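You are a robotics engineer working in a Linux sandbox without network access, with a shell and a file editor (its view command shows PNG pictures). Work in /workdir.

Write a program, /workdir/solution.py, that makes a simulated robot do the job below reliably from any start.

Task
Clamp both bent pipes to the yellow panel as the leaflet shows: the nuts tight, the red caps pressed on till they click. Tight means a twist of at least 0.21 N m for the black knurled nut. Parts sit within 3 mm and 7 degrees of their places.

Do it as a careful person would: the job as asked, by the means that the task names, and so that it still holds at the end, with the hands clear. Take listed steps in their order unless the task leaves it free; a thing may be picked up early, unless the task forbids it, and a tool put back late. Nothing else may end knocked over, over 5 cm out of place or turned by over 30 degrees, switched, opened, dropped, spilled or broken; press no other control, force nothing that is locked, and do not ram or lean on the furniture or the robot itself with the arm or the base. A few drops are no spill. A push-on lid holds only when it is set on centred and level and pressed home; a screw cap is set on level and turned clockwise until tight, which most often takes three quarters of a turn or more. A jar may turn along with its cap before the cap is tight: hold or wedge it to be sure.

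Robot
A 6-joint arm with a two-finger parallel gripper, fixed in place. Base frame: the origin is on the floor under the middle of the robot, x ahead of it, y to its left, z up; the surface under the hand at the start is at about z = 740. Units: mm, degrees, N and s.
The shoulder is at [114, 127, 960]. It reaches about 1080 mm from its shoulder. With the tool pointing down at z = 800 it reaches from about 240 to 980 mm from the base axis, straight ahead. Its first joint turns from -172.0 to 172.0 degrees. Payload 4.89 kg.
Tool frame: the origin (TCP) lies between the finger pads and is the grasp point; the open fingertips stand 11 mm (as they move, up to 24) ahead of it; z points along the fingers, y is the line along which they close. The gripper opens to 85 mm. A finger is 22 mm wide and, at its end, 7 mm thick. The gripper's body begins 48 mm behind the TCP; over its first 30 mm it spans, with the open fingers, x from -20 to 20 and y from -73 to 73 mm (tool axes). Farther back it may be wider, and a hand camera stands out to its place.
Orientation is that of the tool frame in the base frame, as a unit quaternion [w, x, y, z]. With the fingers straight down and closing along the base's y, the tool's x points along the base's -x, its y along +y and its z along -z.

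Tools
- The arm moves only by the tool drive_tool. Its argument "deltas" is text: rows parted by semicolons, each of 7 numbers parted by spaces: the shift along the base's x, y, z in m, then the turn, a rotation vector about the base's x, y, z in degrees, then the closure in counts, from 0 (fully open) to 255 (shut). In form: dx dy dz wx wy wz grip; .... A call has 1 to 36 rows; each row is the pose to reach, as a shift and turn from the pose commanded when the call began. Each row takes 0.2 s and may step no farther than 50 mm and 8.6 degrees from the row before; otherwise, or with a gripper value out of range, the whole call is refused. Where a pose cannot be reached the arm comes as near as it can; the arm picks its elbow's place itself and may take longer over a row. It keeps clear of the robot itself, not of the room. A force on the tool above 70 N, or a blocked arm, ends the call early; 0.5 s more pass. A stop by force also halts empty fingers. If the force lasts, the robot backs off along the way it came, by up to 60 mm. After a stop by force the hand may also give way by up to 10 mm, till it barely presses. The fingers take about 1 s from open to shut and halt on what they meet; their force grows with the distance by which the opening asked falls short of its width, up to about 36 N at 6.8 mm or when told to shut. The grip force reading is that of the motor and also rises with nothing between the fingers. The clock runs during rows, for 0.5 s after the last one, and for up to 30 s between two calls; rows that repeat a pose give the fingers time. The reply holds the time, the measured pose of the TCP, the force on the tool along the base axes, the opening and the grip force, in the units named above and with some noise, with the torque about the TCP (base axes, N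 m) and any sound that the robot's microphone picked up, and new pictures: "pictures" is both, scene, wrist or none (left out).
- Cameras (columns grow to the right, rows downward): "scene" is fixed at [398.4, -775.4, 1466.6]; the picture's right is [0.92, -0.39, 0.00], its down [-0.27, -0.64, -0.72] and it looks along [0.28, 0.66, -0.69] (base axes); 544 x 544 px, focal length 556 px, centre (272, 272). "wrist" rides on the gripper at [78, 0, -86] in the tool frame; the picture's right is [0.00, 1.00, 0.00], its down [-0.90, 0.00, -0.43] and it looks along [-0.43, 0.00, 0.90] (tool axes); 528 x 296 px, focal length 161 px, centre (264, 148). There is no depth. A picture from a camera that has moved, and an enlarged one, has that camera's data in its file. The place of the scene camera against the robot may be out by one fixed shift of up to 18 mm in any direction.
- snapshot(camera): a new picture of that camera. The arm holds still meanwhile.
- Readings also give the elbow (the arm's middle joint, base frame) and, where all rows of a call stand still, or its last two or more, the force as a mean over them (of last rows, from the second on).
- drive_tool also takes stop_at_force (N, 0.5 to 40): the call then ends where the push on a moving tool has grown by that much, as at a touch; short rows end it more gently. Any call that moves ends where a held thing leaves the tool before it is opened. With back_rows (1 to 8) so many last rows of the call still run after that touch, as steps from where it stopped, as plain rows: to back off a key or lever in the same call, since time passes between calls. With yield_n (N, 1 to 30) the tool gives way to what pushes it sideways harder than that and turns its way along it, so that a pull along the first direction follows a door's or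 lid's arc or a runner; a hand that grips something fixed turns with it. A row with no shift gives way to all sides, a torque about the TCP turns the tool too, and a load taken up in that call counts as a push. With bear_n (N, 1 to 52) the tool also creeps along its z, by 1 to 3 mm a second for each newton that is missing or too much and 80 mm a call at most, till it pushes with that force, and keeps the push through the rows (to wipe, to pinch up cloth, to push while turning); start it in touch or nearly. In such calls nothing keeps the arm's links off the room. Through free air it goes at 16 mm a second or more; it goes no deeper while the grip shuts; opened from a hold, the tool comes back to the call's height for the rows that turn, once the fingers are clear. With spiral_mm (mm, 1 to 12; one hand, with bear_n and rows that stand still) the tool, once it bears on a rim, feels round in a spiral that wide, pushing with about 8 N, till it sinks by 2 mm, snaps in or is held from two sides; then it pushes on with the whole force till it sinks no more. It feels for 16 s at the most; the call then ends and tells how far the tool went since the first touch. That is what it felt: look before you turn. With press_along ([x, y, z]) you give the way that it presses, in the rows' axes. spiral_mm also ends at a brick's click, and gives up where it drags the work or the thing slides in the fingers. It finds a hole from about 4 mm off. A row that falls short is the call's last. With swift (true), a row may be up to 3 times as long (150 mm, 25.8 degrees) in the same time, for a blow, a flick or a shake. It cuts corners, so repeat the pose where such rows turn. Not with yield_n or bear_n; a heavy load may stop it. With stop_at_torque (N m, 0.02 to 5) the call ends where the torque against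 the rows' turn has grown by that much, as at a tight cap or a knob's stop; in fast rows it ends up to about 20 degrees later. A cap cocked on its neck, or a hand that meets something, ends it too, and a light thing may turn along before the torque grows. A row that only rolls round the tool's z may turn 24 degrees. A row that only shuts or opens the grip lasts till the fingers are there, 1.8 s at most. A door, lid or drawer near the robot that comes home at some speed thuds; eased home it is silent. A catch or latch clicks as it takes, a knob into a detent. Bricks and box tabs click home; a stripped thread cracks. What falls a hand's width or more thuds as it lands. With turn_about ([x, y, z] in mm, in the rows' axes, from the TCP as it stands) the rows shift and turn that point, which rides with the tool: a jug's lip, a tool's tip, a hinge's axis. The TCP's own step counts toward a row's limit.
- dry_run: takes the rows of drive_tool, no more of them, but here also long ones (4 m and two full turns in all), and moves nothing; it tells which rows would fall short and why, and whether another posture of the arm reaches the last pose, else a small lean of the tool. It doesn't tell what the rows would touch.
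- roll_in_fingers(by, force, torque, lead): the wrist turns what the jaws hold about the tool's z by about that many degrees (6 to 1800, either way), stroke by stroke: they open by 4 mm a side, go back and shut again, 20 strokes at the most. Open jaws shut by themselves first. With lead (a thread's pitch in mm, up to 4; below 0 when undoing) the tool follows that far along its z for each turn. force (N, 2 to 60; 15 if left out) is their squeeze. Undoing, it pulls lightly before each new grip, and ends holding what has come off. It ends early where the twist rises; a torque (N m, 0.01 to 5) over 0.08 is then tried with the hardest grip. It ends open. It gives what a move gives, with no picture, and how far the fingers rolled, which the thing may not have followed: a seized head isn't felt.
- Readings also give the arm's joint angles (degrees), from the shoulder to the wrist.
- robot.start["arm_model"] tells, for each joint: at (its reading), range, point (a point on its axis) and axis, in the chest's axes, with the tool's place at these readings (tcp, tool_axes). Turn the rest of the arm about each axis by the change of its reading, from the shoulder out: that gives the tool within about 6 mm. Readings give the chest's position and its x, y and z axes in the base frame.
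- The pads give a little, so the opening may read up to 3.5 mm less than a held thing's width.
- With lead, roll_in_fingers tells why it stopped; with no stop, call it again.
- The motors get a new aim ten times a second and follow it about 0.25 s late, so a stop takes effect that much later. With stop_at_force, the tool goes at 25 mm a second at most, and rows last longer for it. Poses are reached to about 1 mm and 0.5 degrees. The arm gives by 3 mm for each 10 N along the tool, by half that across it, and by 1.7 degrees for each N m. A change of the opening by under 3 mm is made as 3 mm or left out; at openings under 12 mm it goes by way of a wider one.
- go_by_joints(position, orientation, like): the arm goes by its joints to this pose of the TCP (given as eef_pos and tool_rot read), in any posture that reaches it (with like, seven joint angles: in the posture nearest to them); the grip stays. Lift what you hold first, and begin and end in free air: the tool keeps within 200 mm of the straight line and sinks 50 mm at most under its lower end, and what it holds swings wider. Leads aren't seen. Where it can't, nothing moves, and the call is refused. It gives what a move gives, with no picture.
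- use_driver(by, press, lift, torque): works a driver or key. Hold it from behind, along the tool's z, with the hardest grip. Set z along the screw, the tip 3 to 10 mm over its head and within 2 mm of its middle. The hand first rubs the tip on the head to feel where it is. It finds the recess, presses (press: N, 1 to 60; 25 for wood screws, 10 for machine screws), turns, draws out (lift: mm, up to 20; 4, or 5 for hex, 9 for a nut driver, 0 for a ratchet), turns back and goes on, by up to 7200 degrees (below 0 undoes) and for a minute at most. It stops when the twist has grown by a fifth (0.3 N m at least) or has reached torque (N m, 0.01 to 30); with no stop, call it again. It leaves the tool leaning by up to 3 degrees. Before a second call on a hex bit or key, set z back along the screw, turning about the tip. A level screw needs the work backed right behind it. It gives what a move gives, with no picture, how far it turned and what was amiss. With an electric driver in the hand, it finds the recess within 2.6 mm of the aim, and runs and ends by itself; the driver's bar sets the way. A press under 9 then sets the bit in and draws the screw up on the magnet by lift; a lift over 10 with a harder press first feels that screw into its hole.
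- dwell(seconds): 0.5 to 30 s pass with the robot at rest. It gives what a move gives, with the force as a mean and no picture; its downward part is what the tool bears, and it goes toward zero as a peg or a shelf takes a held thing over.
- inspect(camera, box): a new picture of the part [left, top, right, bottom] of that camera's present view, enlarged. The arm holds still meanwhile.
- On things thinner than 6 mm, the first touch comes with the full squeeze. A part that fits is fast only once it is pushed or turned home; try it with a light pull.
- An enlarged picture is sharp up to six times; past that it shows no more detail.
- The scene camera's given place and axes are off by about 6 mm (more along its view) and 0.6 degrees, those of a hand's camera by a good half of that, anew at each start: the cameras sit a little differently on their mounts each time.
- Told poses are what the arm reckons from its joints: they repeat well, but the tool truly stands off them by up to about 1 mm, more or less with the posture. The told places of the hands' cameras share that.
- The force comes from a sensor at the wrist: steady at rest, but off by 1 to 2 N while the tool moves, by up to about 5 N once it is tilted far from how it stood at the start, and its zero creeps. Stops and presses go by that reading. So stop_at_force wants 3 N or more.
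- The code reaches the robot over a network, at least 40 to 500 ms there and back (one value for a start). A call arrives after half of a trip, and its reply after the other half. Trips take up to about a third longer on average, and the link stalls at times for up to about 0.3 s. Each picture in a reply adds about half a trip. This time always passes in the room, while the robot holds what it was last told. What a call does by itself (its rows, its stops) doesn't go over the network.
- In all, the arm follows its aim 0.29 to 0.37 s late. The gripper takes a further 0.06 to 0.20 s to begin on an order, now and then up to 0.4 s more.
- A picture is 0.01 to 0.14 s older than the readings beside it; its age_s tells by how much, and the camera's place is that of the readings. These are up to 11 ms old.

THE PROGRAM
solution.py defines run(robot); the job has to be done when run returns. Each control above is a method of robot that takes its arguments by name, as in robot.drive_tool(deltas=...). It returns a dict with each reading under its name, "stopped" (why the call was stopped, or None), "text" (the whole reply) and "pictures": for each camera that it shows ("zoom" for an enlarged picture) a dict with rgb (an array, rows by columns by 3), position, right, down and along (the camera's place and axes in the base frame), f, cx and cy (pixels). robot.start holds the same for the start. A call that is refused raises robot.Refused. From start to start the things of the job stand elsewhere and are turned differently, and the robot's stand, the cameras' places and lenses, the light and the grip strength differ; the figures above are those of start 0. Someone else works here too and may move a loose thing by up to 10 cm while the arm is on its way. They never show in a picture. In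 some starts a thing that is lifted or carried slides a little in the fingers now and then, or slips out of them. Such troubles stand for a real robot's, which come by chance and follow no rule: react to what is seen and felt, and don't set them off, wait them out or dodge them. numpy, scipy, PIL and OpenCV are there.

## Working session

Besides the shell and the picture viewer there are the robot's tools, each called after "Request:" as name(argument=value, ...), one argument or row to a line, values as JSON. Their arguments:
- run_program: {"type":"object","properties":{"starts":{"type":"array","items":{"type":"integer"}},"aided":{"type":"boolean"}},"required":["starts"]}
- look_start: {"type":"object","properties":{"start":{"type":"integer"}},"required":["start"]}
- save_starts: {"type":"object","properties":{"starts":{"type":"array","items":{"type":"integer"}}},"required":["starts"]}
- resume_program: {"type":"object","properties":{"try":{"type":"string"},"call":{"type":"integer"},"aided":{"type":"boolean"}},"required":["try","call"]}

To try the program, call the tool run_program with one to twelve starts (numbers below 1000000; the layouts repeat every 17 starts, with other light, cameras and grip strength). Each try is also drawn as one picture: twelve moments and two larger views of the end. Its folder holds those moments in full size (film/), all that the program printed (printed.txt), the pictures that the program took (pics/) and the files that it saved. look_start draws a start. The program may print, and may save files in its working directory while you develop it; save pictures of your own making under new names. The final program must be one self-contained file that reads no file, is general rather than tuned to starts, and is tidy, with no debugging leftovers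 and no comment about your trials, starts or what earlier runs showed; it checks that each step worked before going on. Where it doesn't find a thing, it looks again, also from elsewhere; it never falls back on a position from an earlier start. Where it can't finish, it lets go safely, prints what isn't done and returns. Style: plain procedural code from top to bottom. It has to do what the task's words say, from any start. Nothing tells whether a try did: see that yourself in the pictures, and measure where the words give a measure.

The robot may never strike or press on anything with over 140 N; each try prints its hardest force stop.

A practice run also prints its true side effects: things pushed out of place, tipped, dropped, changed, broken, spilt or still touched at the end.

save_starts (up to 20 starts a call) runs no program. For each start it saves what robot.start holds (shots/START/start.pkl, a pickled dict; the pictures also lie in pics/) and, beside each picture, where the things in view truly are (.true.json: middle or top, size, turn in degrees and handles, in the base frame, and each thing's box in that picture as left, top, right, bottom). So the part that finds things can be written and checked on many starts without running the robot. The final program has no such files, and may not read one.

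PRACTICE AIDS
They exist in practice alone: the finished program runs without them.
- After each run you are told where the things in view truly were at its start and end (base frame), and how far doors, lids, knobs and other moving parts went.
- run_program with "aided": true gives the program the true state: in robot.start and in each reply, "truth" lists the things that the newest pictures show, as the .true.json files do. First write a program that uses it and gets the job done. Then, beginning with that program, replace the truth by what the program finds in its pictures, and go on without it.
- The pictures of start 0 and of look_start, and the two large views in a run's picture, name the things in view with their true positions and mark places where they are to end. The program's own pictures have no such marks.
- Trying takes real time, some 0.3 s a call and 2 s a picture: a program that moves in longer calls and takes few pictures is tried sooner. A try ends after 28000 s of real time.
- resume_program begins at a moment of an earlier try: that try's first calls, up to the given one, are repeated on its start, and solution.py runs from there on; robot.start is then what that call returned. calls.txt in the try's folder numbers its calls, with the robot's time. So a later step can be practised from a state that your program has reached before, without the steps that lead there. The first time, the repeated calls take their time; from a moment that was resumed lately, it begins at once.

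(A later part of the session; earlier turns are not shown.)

View /workdir/dev/out/a.png

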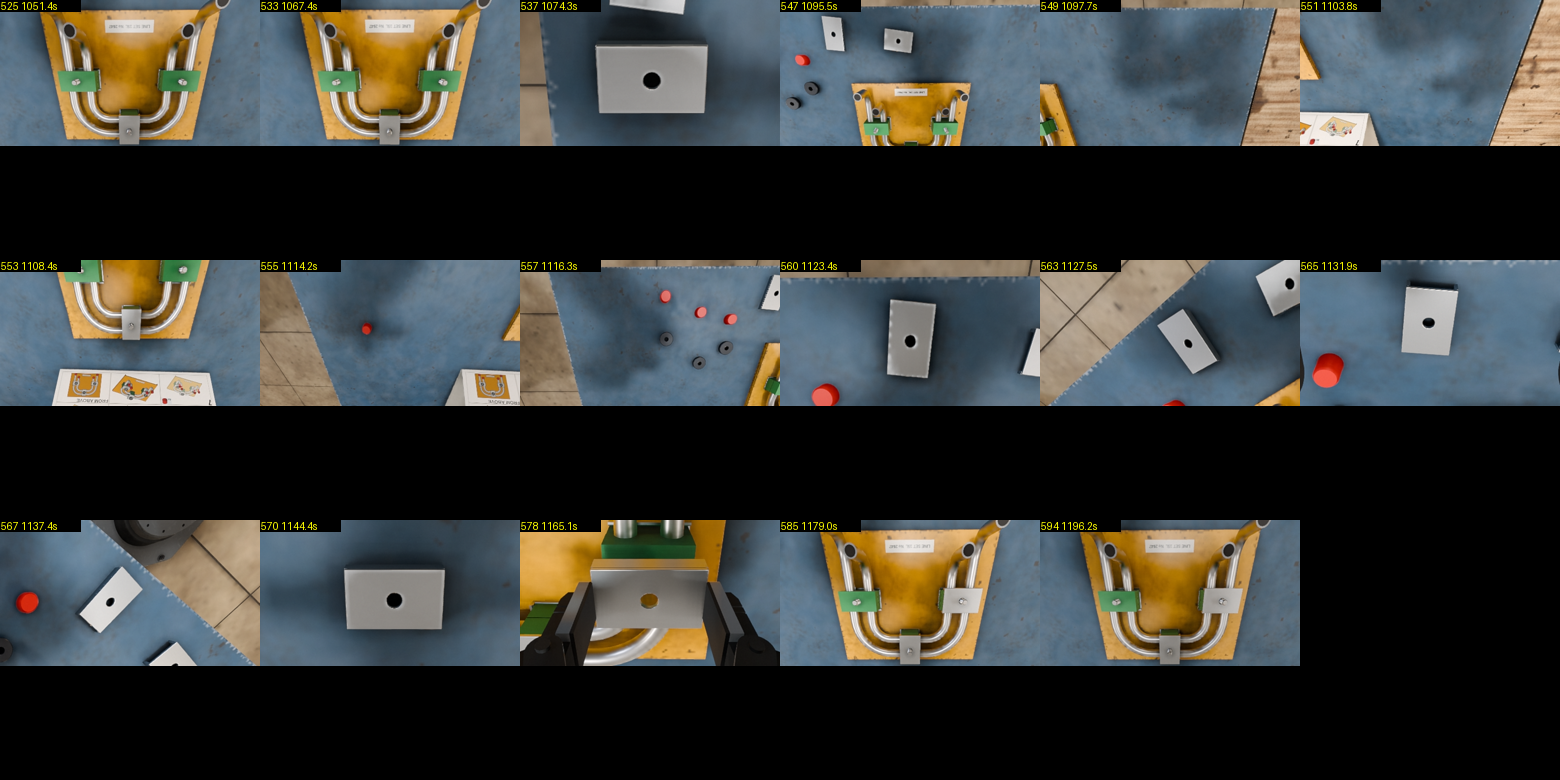

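View /workdir/dev/out/b.png

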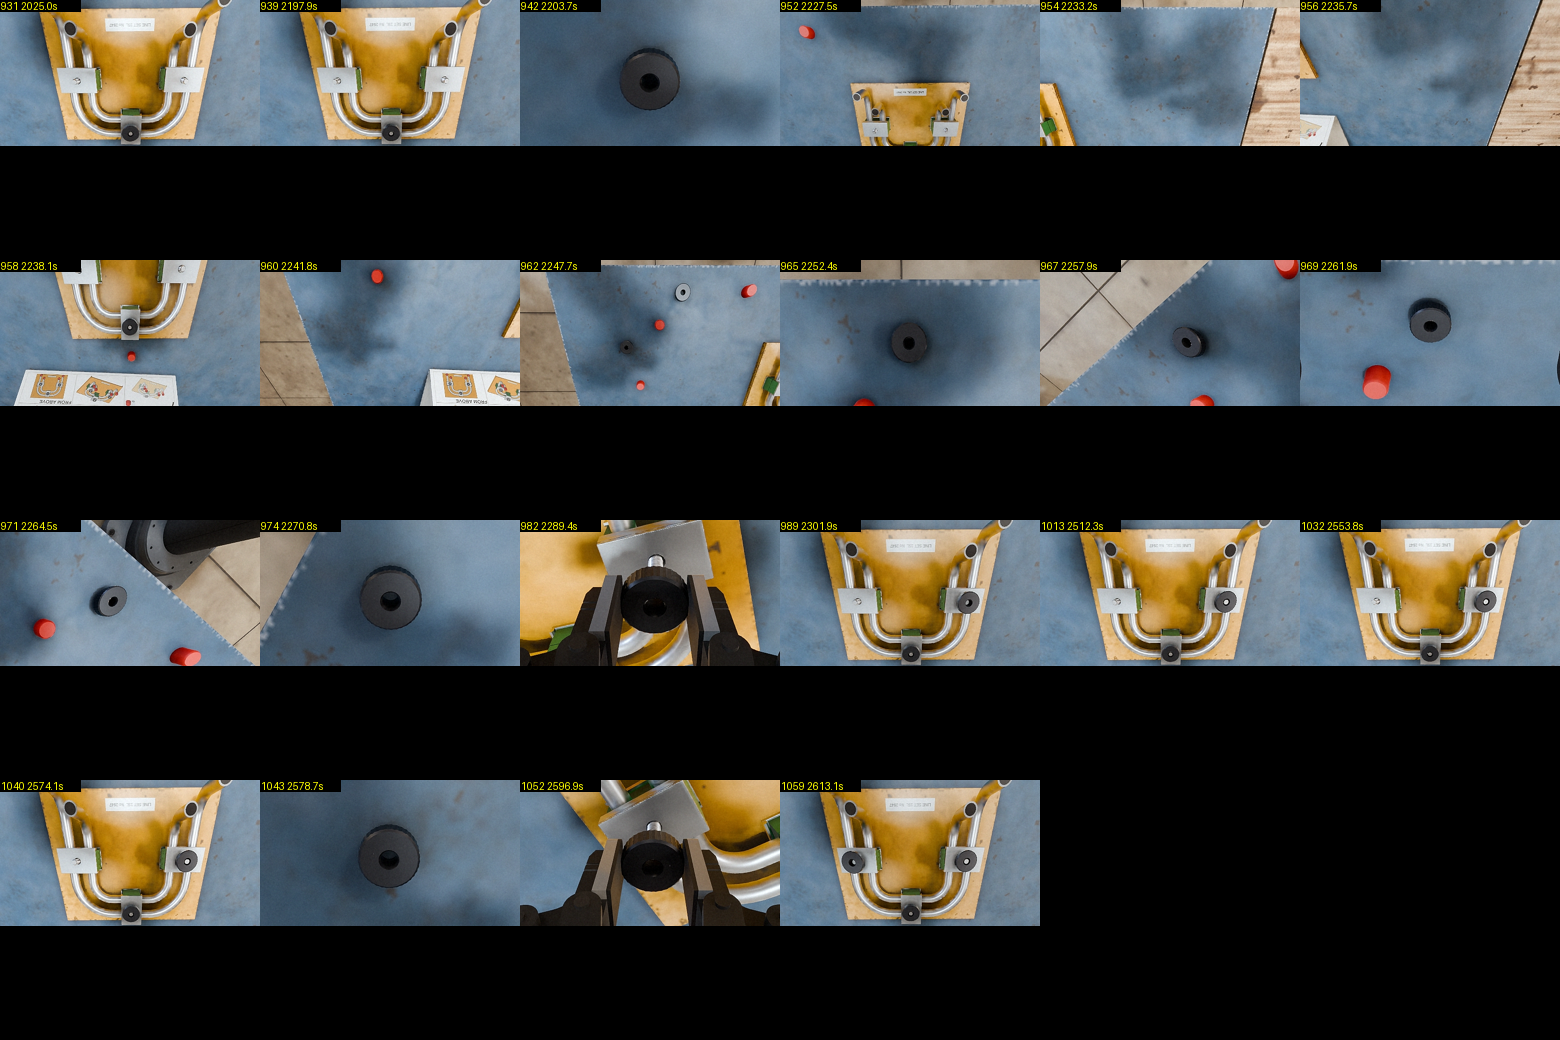

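View /workdir/dev/out/c.png

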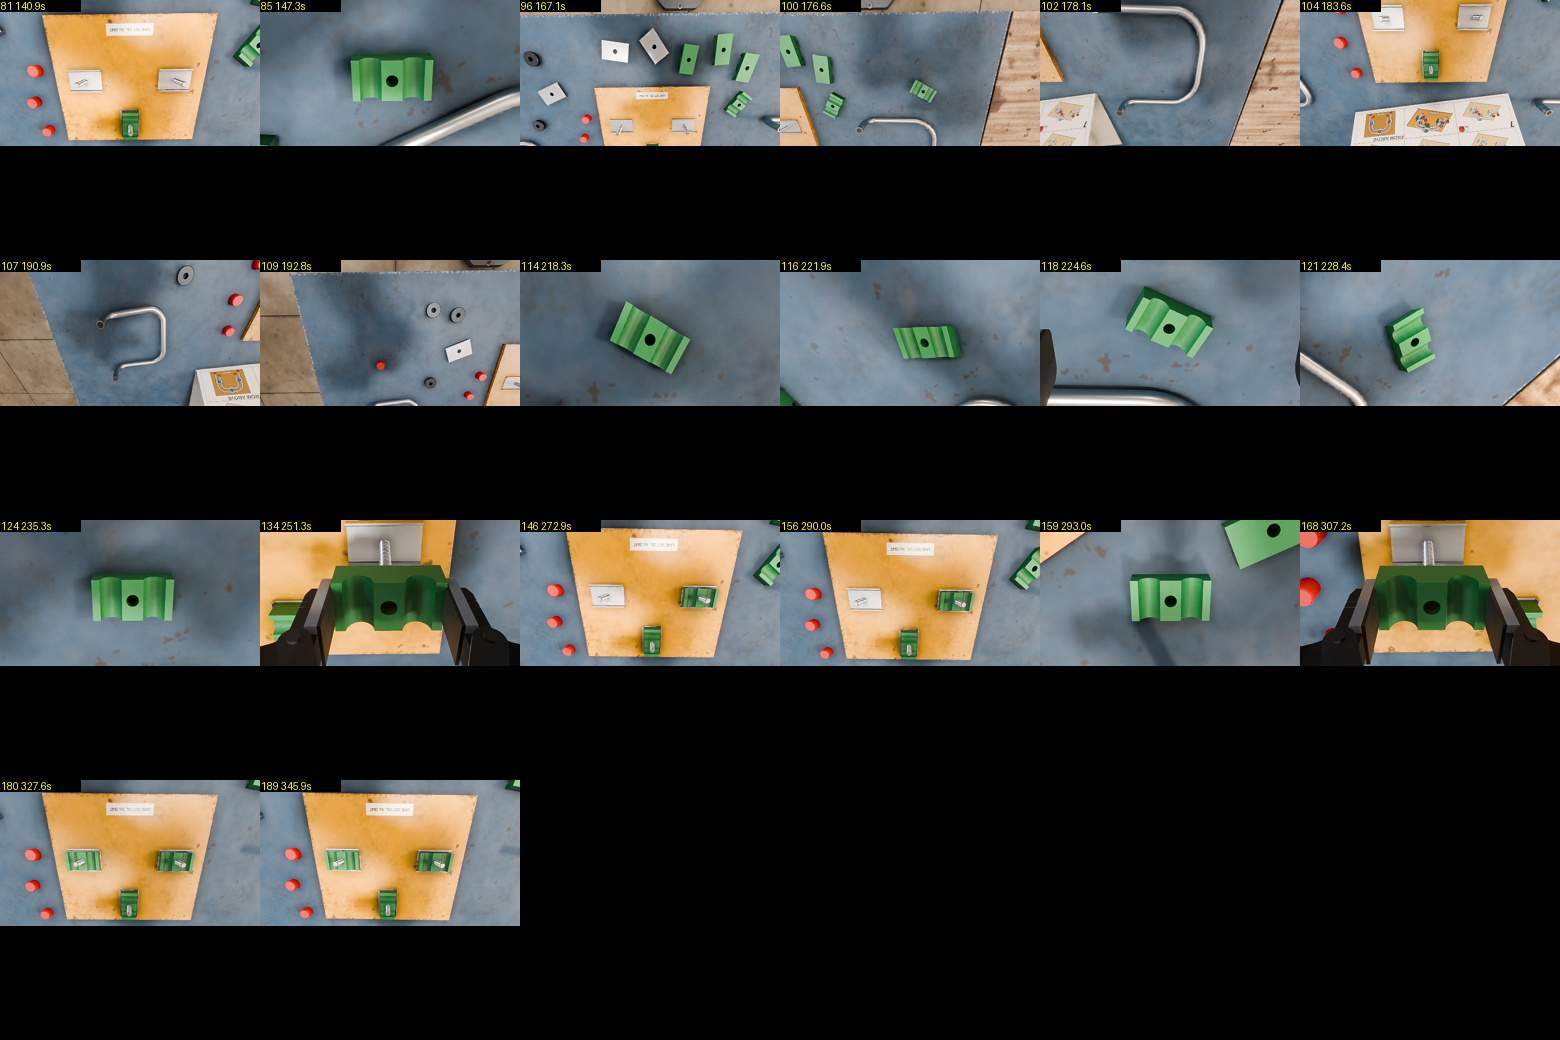

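```bash
cd /workdir && python3 - <<'EOF'
import glob
for d in sorted(glob.glob('runs/06[567]_*')):
    rows=[l.split() for l in open(d+'/calls.txt')]
    print(d,[(int(b[0]),b[3],round(float(b[1])-float(a[1]))) for a,b in zip(rows,rows[1:]) if float(b[1])-float(a[1])>25])
EOF
sed -n 895,945p runs/065_start60/calls.txt | tr '\n' ';'; echo; grep -nE "DEV|open\(|pickle|truth|np\.load|imread|start [0-9]|trial|TODO|note\(|checkpoint" solution.py; grep -nE "^(import|from) " solution.py; grep -n "print(" solution.py; grep -nE "^TWIST_|^CAP_FORCE" solution.py; python3 -m pyflakes solution.py 2>&1 | head; md5sum solution.py
```

```text
runs/065_start58 [(529, 'roll_in_fingers', 66), (533, 'roll_in_fingers', 66), (618, 'roll_in_fingers', 64), (621, 'roll_in_fingers', 64), (624, 'roll_in_fingers', 28), (705, 'roll_in_fingers', 65), (708, 'roll_in_fingers', 67), (711, 'roll_in_fingers', 29)]
runs/065_start59 [(608, 'roll_in_fingers', 69), (612, 'roll_in_fingers', 68), (681, 'roll_in_fingers', 66), (684, 'roll_in_fingers', 67), (687, 'roll_in_fingers', 27), (751, 'roll_in_fingers', 66), (754, 'roll_in_fingers', 67), (757, 'roll_in_fingers', 29)]
runs/065_start60 [(827, 'roll_in_fingers', 68), (831, 'roll_in_fingers', 68), (933, 'roll_in_fingers', 67), (936, 'roll_in_fingers', 68), (939, 'roll_in_fingers', 28), (1000, 'roll_in_fingers', 68), (1003, 'roll_in_fingers', 67), (1006, 'roll_in_fingers', 27)]
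runs/065_start61 [(541, 'roll_in_fingers', 68), (545, 'roll_in_fingers', 67), (607, 'roll_in_fingers', 66), (610, 'roll_in_fingers', 67), (613, 'roll_in_fingers', 36), (673, 'roll_in_fingers', 66), (676, 'roll_in_fingers', 67), (679, 'roll_in_fingers', 27)]
runs/066_start62 [(654, 'roll_in_fingers', 68), (658, 'roll_in_fingers', 68), (745, 'roll_in_fingers', 66), (748, 'roll_in_fingers', 67), (751, 'roll_in_fingers', 28), (816, 'roll_in_fingers', 68), (819, 'roll_in_fingers', 68), (822, 'roll_in_fingers', 28)]
runs/066_start63 [(738, 'roll_in_fingers', 66), (742, 'roll_in_fingers', 67), (815, 'roll_in_fingers', 65), (818, 'roll_in_fingers', 65), (821, 'roll_in_fingers', 27), (886, 'roll_in_fingers', 64), (889, 'roll_in_fingers', 66), (892, 'roll_in_fingers', 28)]
runs/066_start64 [(718, 'roll_in_fingers', 65), (722, 'roll_in_fingers', 66), (786, 'roll_in_fingers', 64), (789, 'roll_in_fingers', 63), (792, 'roll_in_fingers', 26), (853, 'roll_in_fingers', 65), (856, 'roll_in_fingers', 64), (859, 'roll_in_fingers', 26)]
runs/067_start65 [(706, 'roll_in_fingers', 65), (710, 'roll_in_fingers', 65), (784, 'roll_in_fingers', 63), (787, 'roll_in_fingers', 65), (790, 'roll_in_fingers', 26), (861, 'roll_in_fingers', 64), (864, 'roll_in_fingers', 64), (867, 'roll_in_fingers', 27)]
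runs/067_start66 [(623, 'roll_in_fingers', 65), (627, 'roll_in_fingers', 66), (696, 'roll_in_fingers', 64), (699, 'roll_in_fingers', 65), (702, 'roll_in_fingers', 26), (766, 'roll_in_fingers', 64), (769, 'roll_in_fingers', 64), (772, 'roll_in_fingers', 27)]
runs/067_start67 [(813, 'roll_in_fingers', 66), (817, 'roll_in_fingers', 67), (888, 'roll_in_fingers', 64), (891, 'roll_in_fingers', 64), (894, 'roll_in_fingers', 26), (957, 'roll_in_fingers', 65), (960, 'roll_in_fingers', 65), (963, 'roll_in_fingers', 26)]
895 1940.4 s inspect;896 1943.9 s drive_tool;897 1946.2 s drive_tool;898 1946.7 s inspect;899 1949.1 s drive_tool;900 1949.5 s inspect;901 1952.6 s drive_tool;902 1953.0 s inspect;903 1956.0 s drive_tool;904 1956.4 s inspect;905 1967.3 s drive_tool;906 1971.0 s drive_tool;907 1971.3 s inspect;908 1973.5 s drive_tool;909 1975.6 s drive_tool;910 1979.4 s drive_tool;911 1981.3 s drive_tool;912 1983.7 s drive_tool;913 1988.0 s drive_tool;914 1990.0 s drive_tool;915 1990.4 s inspect;916 1992.3 s drive_tool;917 1994.5 s drive_tool;918 1996.0 s drive_tool;919 1998.0 s drive_tool;920 2000.0 s drive_tool;921 2002.3 s drive_tool;922 2002.7 s inspect;923 2005.1 s drive_tool;924 2007.3 s drive_tool;925 2009.0 s drive_tool;926 2012.0 s drive_tool;927 2013.8 s drive_tool;928 2015.7 s drive_tool;929 2019.5 s drive_tool;930 2021.1 s drive_tool;931 2025.0 s drive_tool;932 2026.7 s drive_tool;933 2093.3 s roll_in_fingers;934 2094.6 s drive_tool;935 2097.8 s drive_tool;936 2165.3 s roll_in_fingers;937 2167.2 s drive_tool;938 2170.4 s drive_tool;939 2197.9 s roll_in_fingers;940 2199.8 s drive_tool;941 2201.9 s drive_tool;942 2203.7 s drive_tool;943 2207.6 s drive_tool;944 2207.9 s inspect;945 2210.3 s drive_tool;
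7:from collections import Counter
8:from functools import cache, partial
9:from types import SimpleNamespace
11:import cv2
12:import numpy as np
13:from scipy.ndimage import gaussian_filter
14:from scipy.spatial import cKDTree
15:from scipy.spatial.distance import cdist
16:from scipy.spatial.transform import Rotation
2172:        print(f"The hand could not be taken right away: {trouble}.")
2192:        print("Both pipes are clamped, the nuts are tight and the caps have clicked.")
2194:        print(f"Stopped: {trouble}.")
2196:        print("Not done: " + ", ".join(f"{count} x {name}" for name, count in left.items()) + ".")
51:TWIST_NEEDED, TWIST_WANTED = 0.23, 0.30  # N m; a weak grip slips on the knurl before the second
52:CAP_FORCE = 52.0  # the hardest push on a cap, N
python3.13: No module named pyflakes
07f5445500b89ec86c9d622ac5a635d9  solution.py
```

View /workdir/dev/out/s60.png

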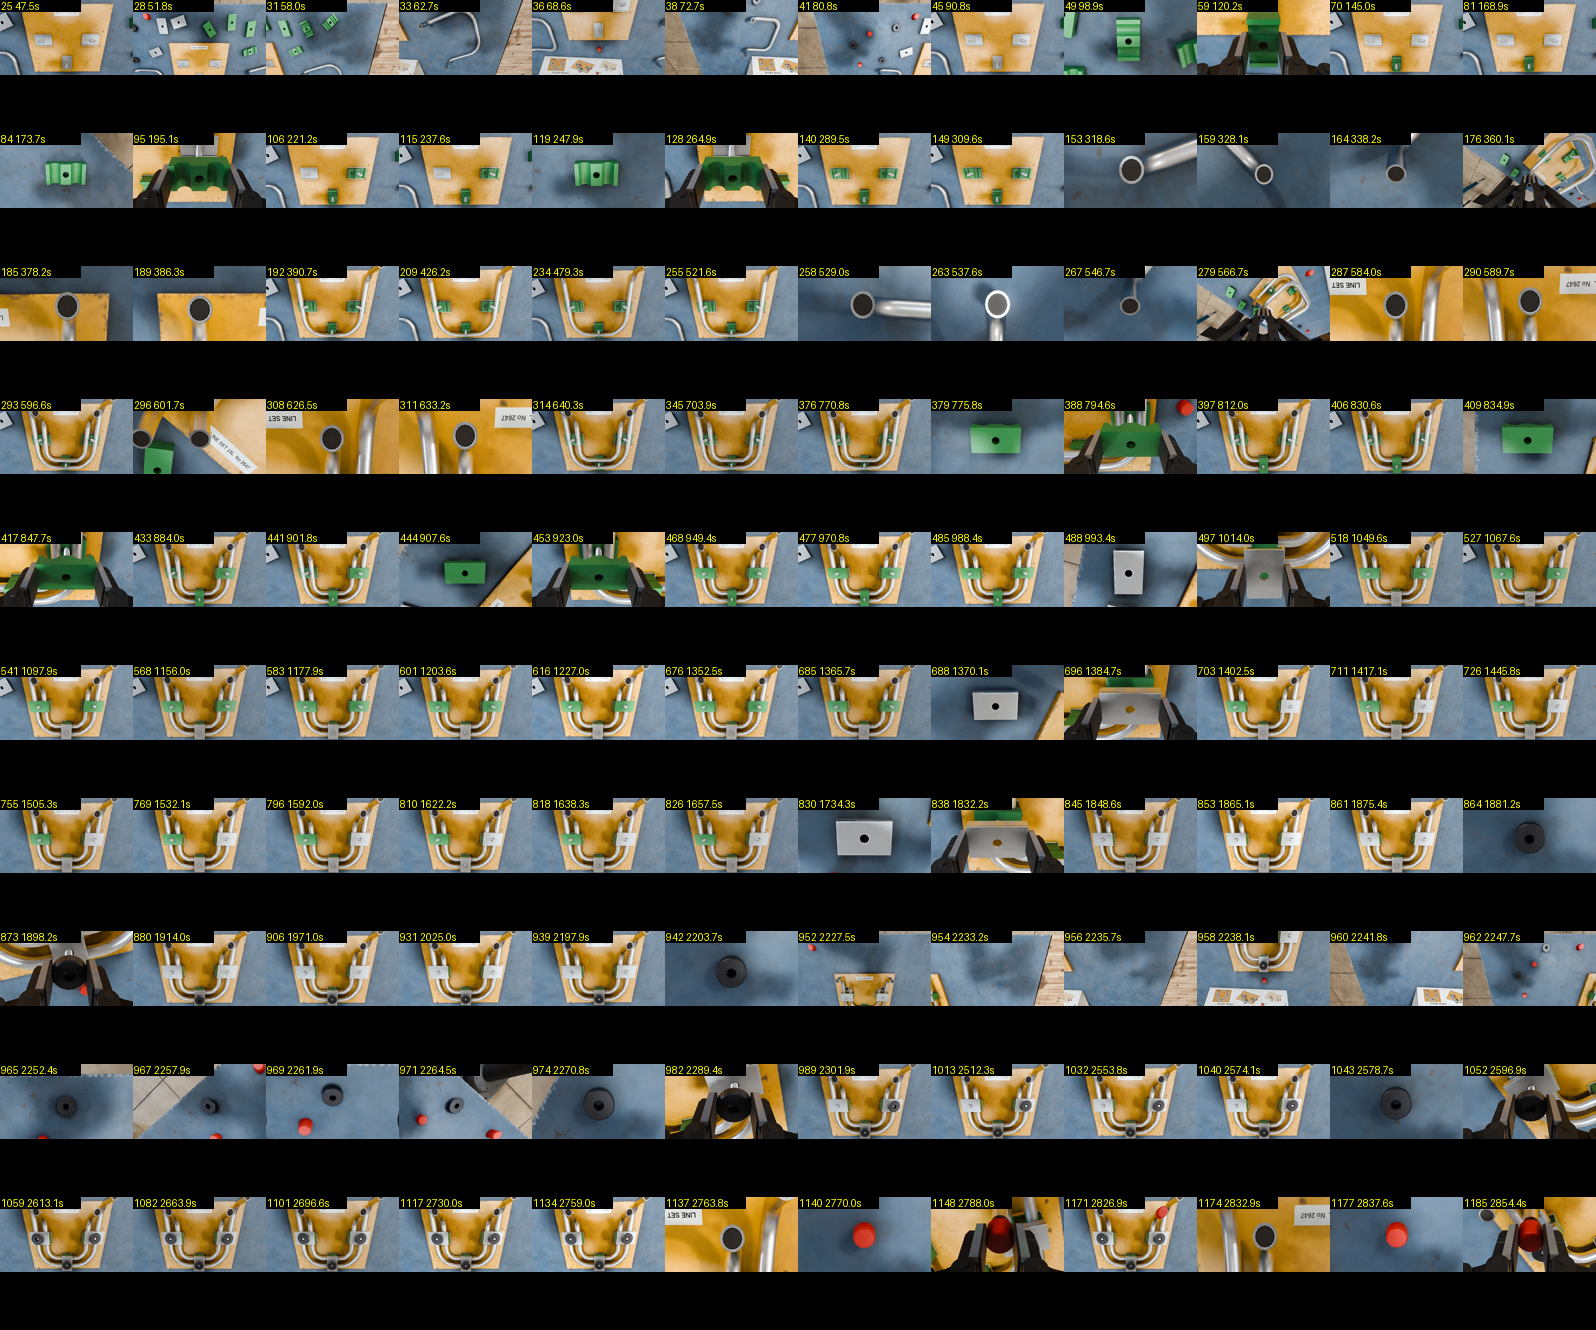

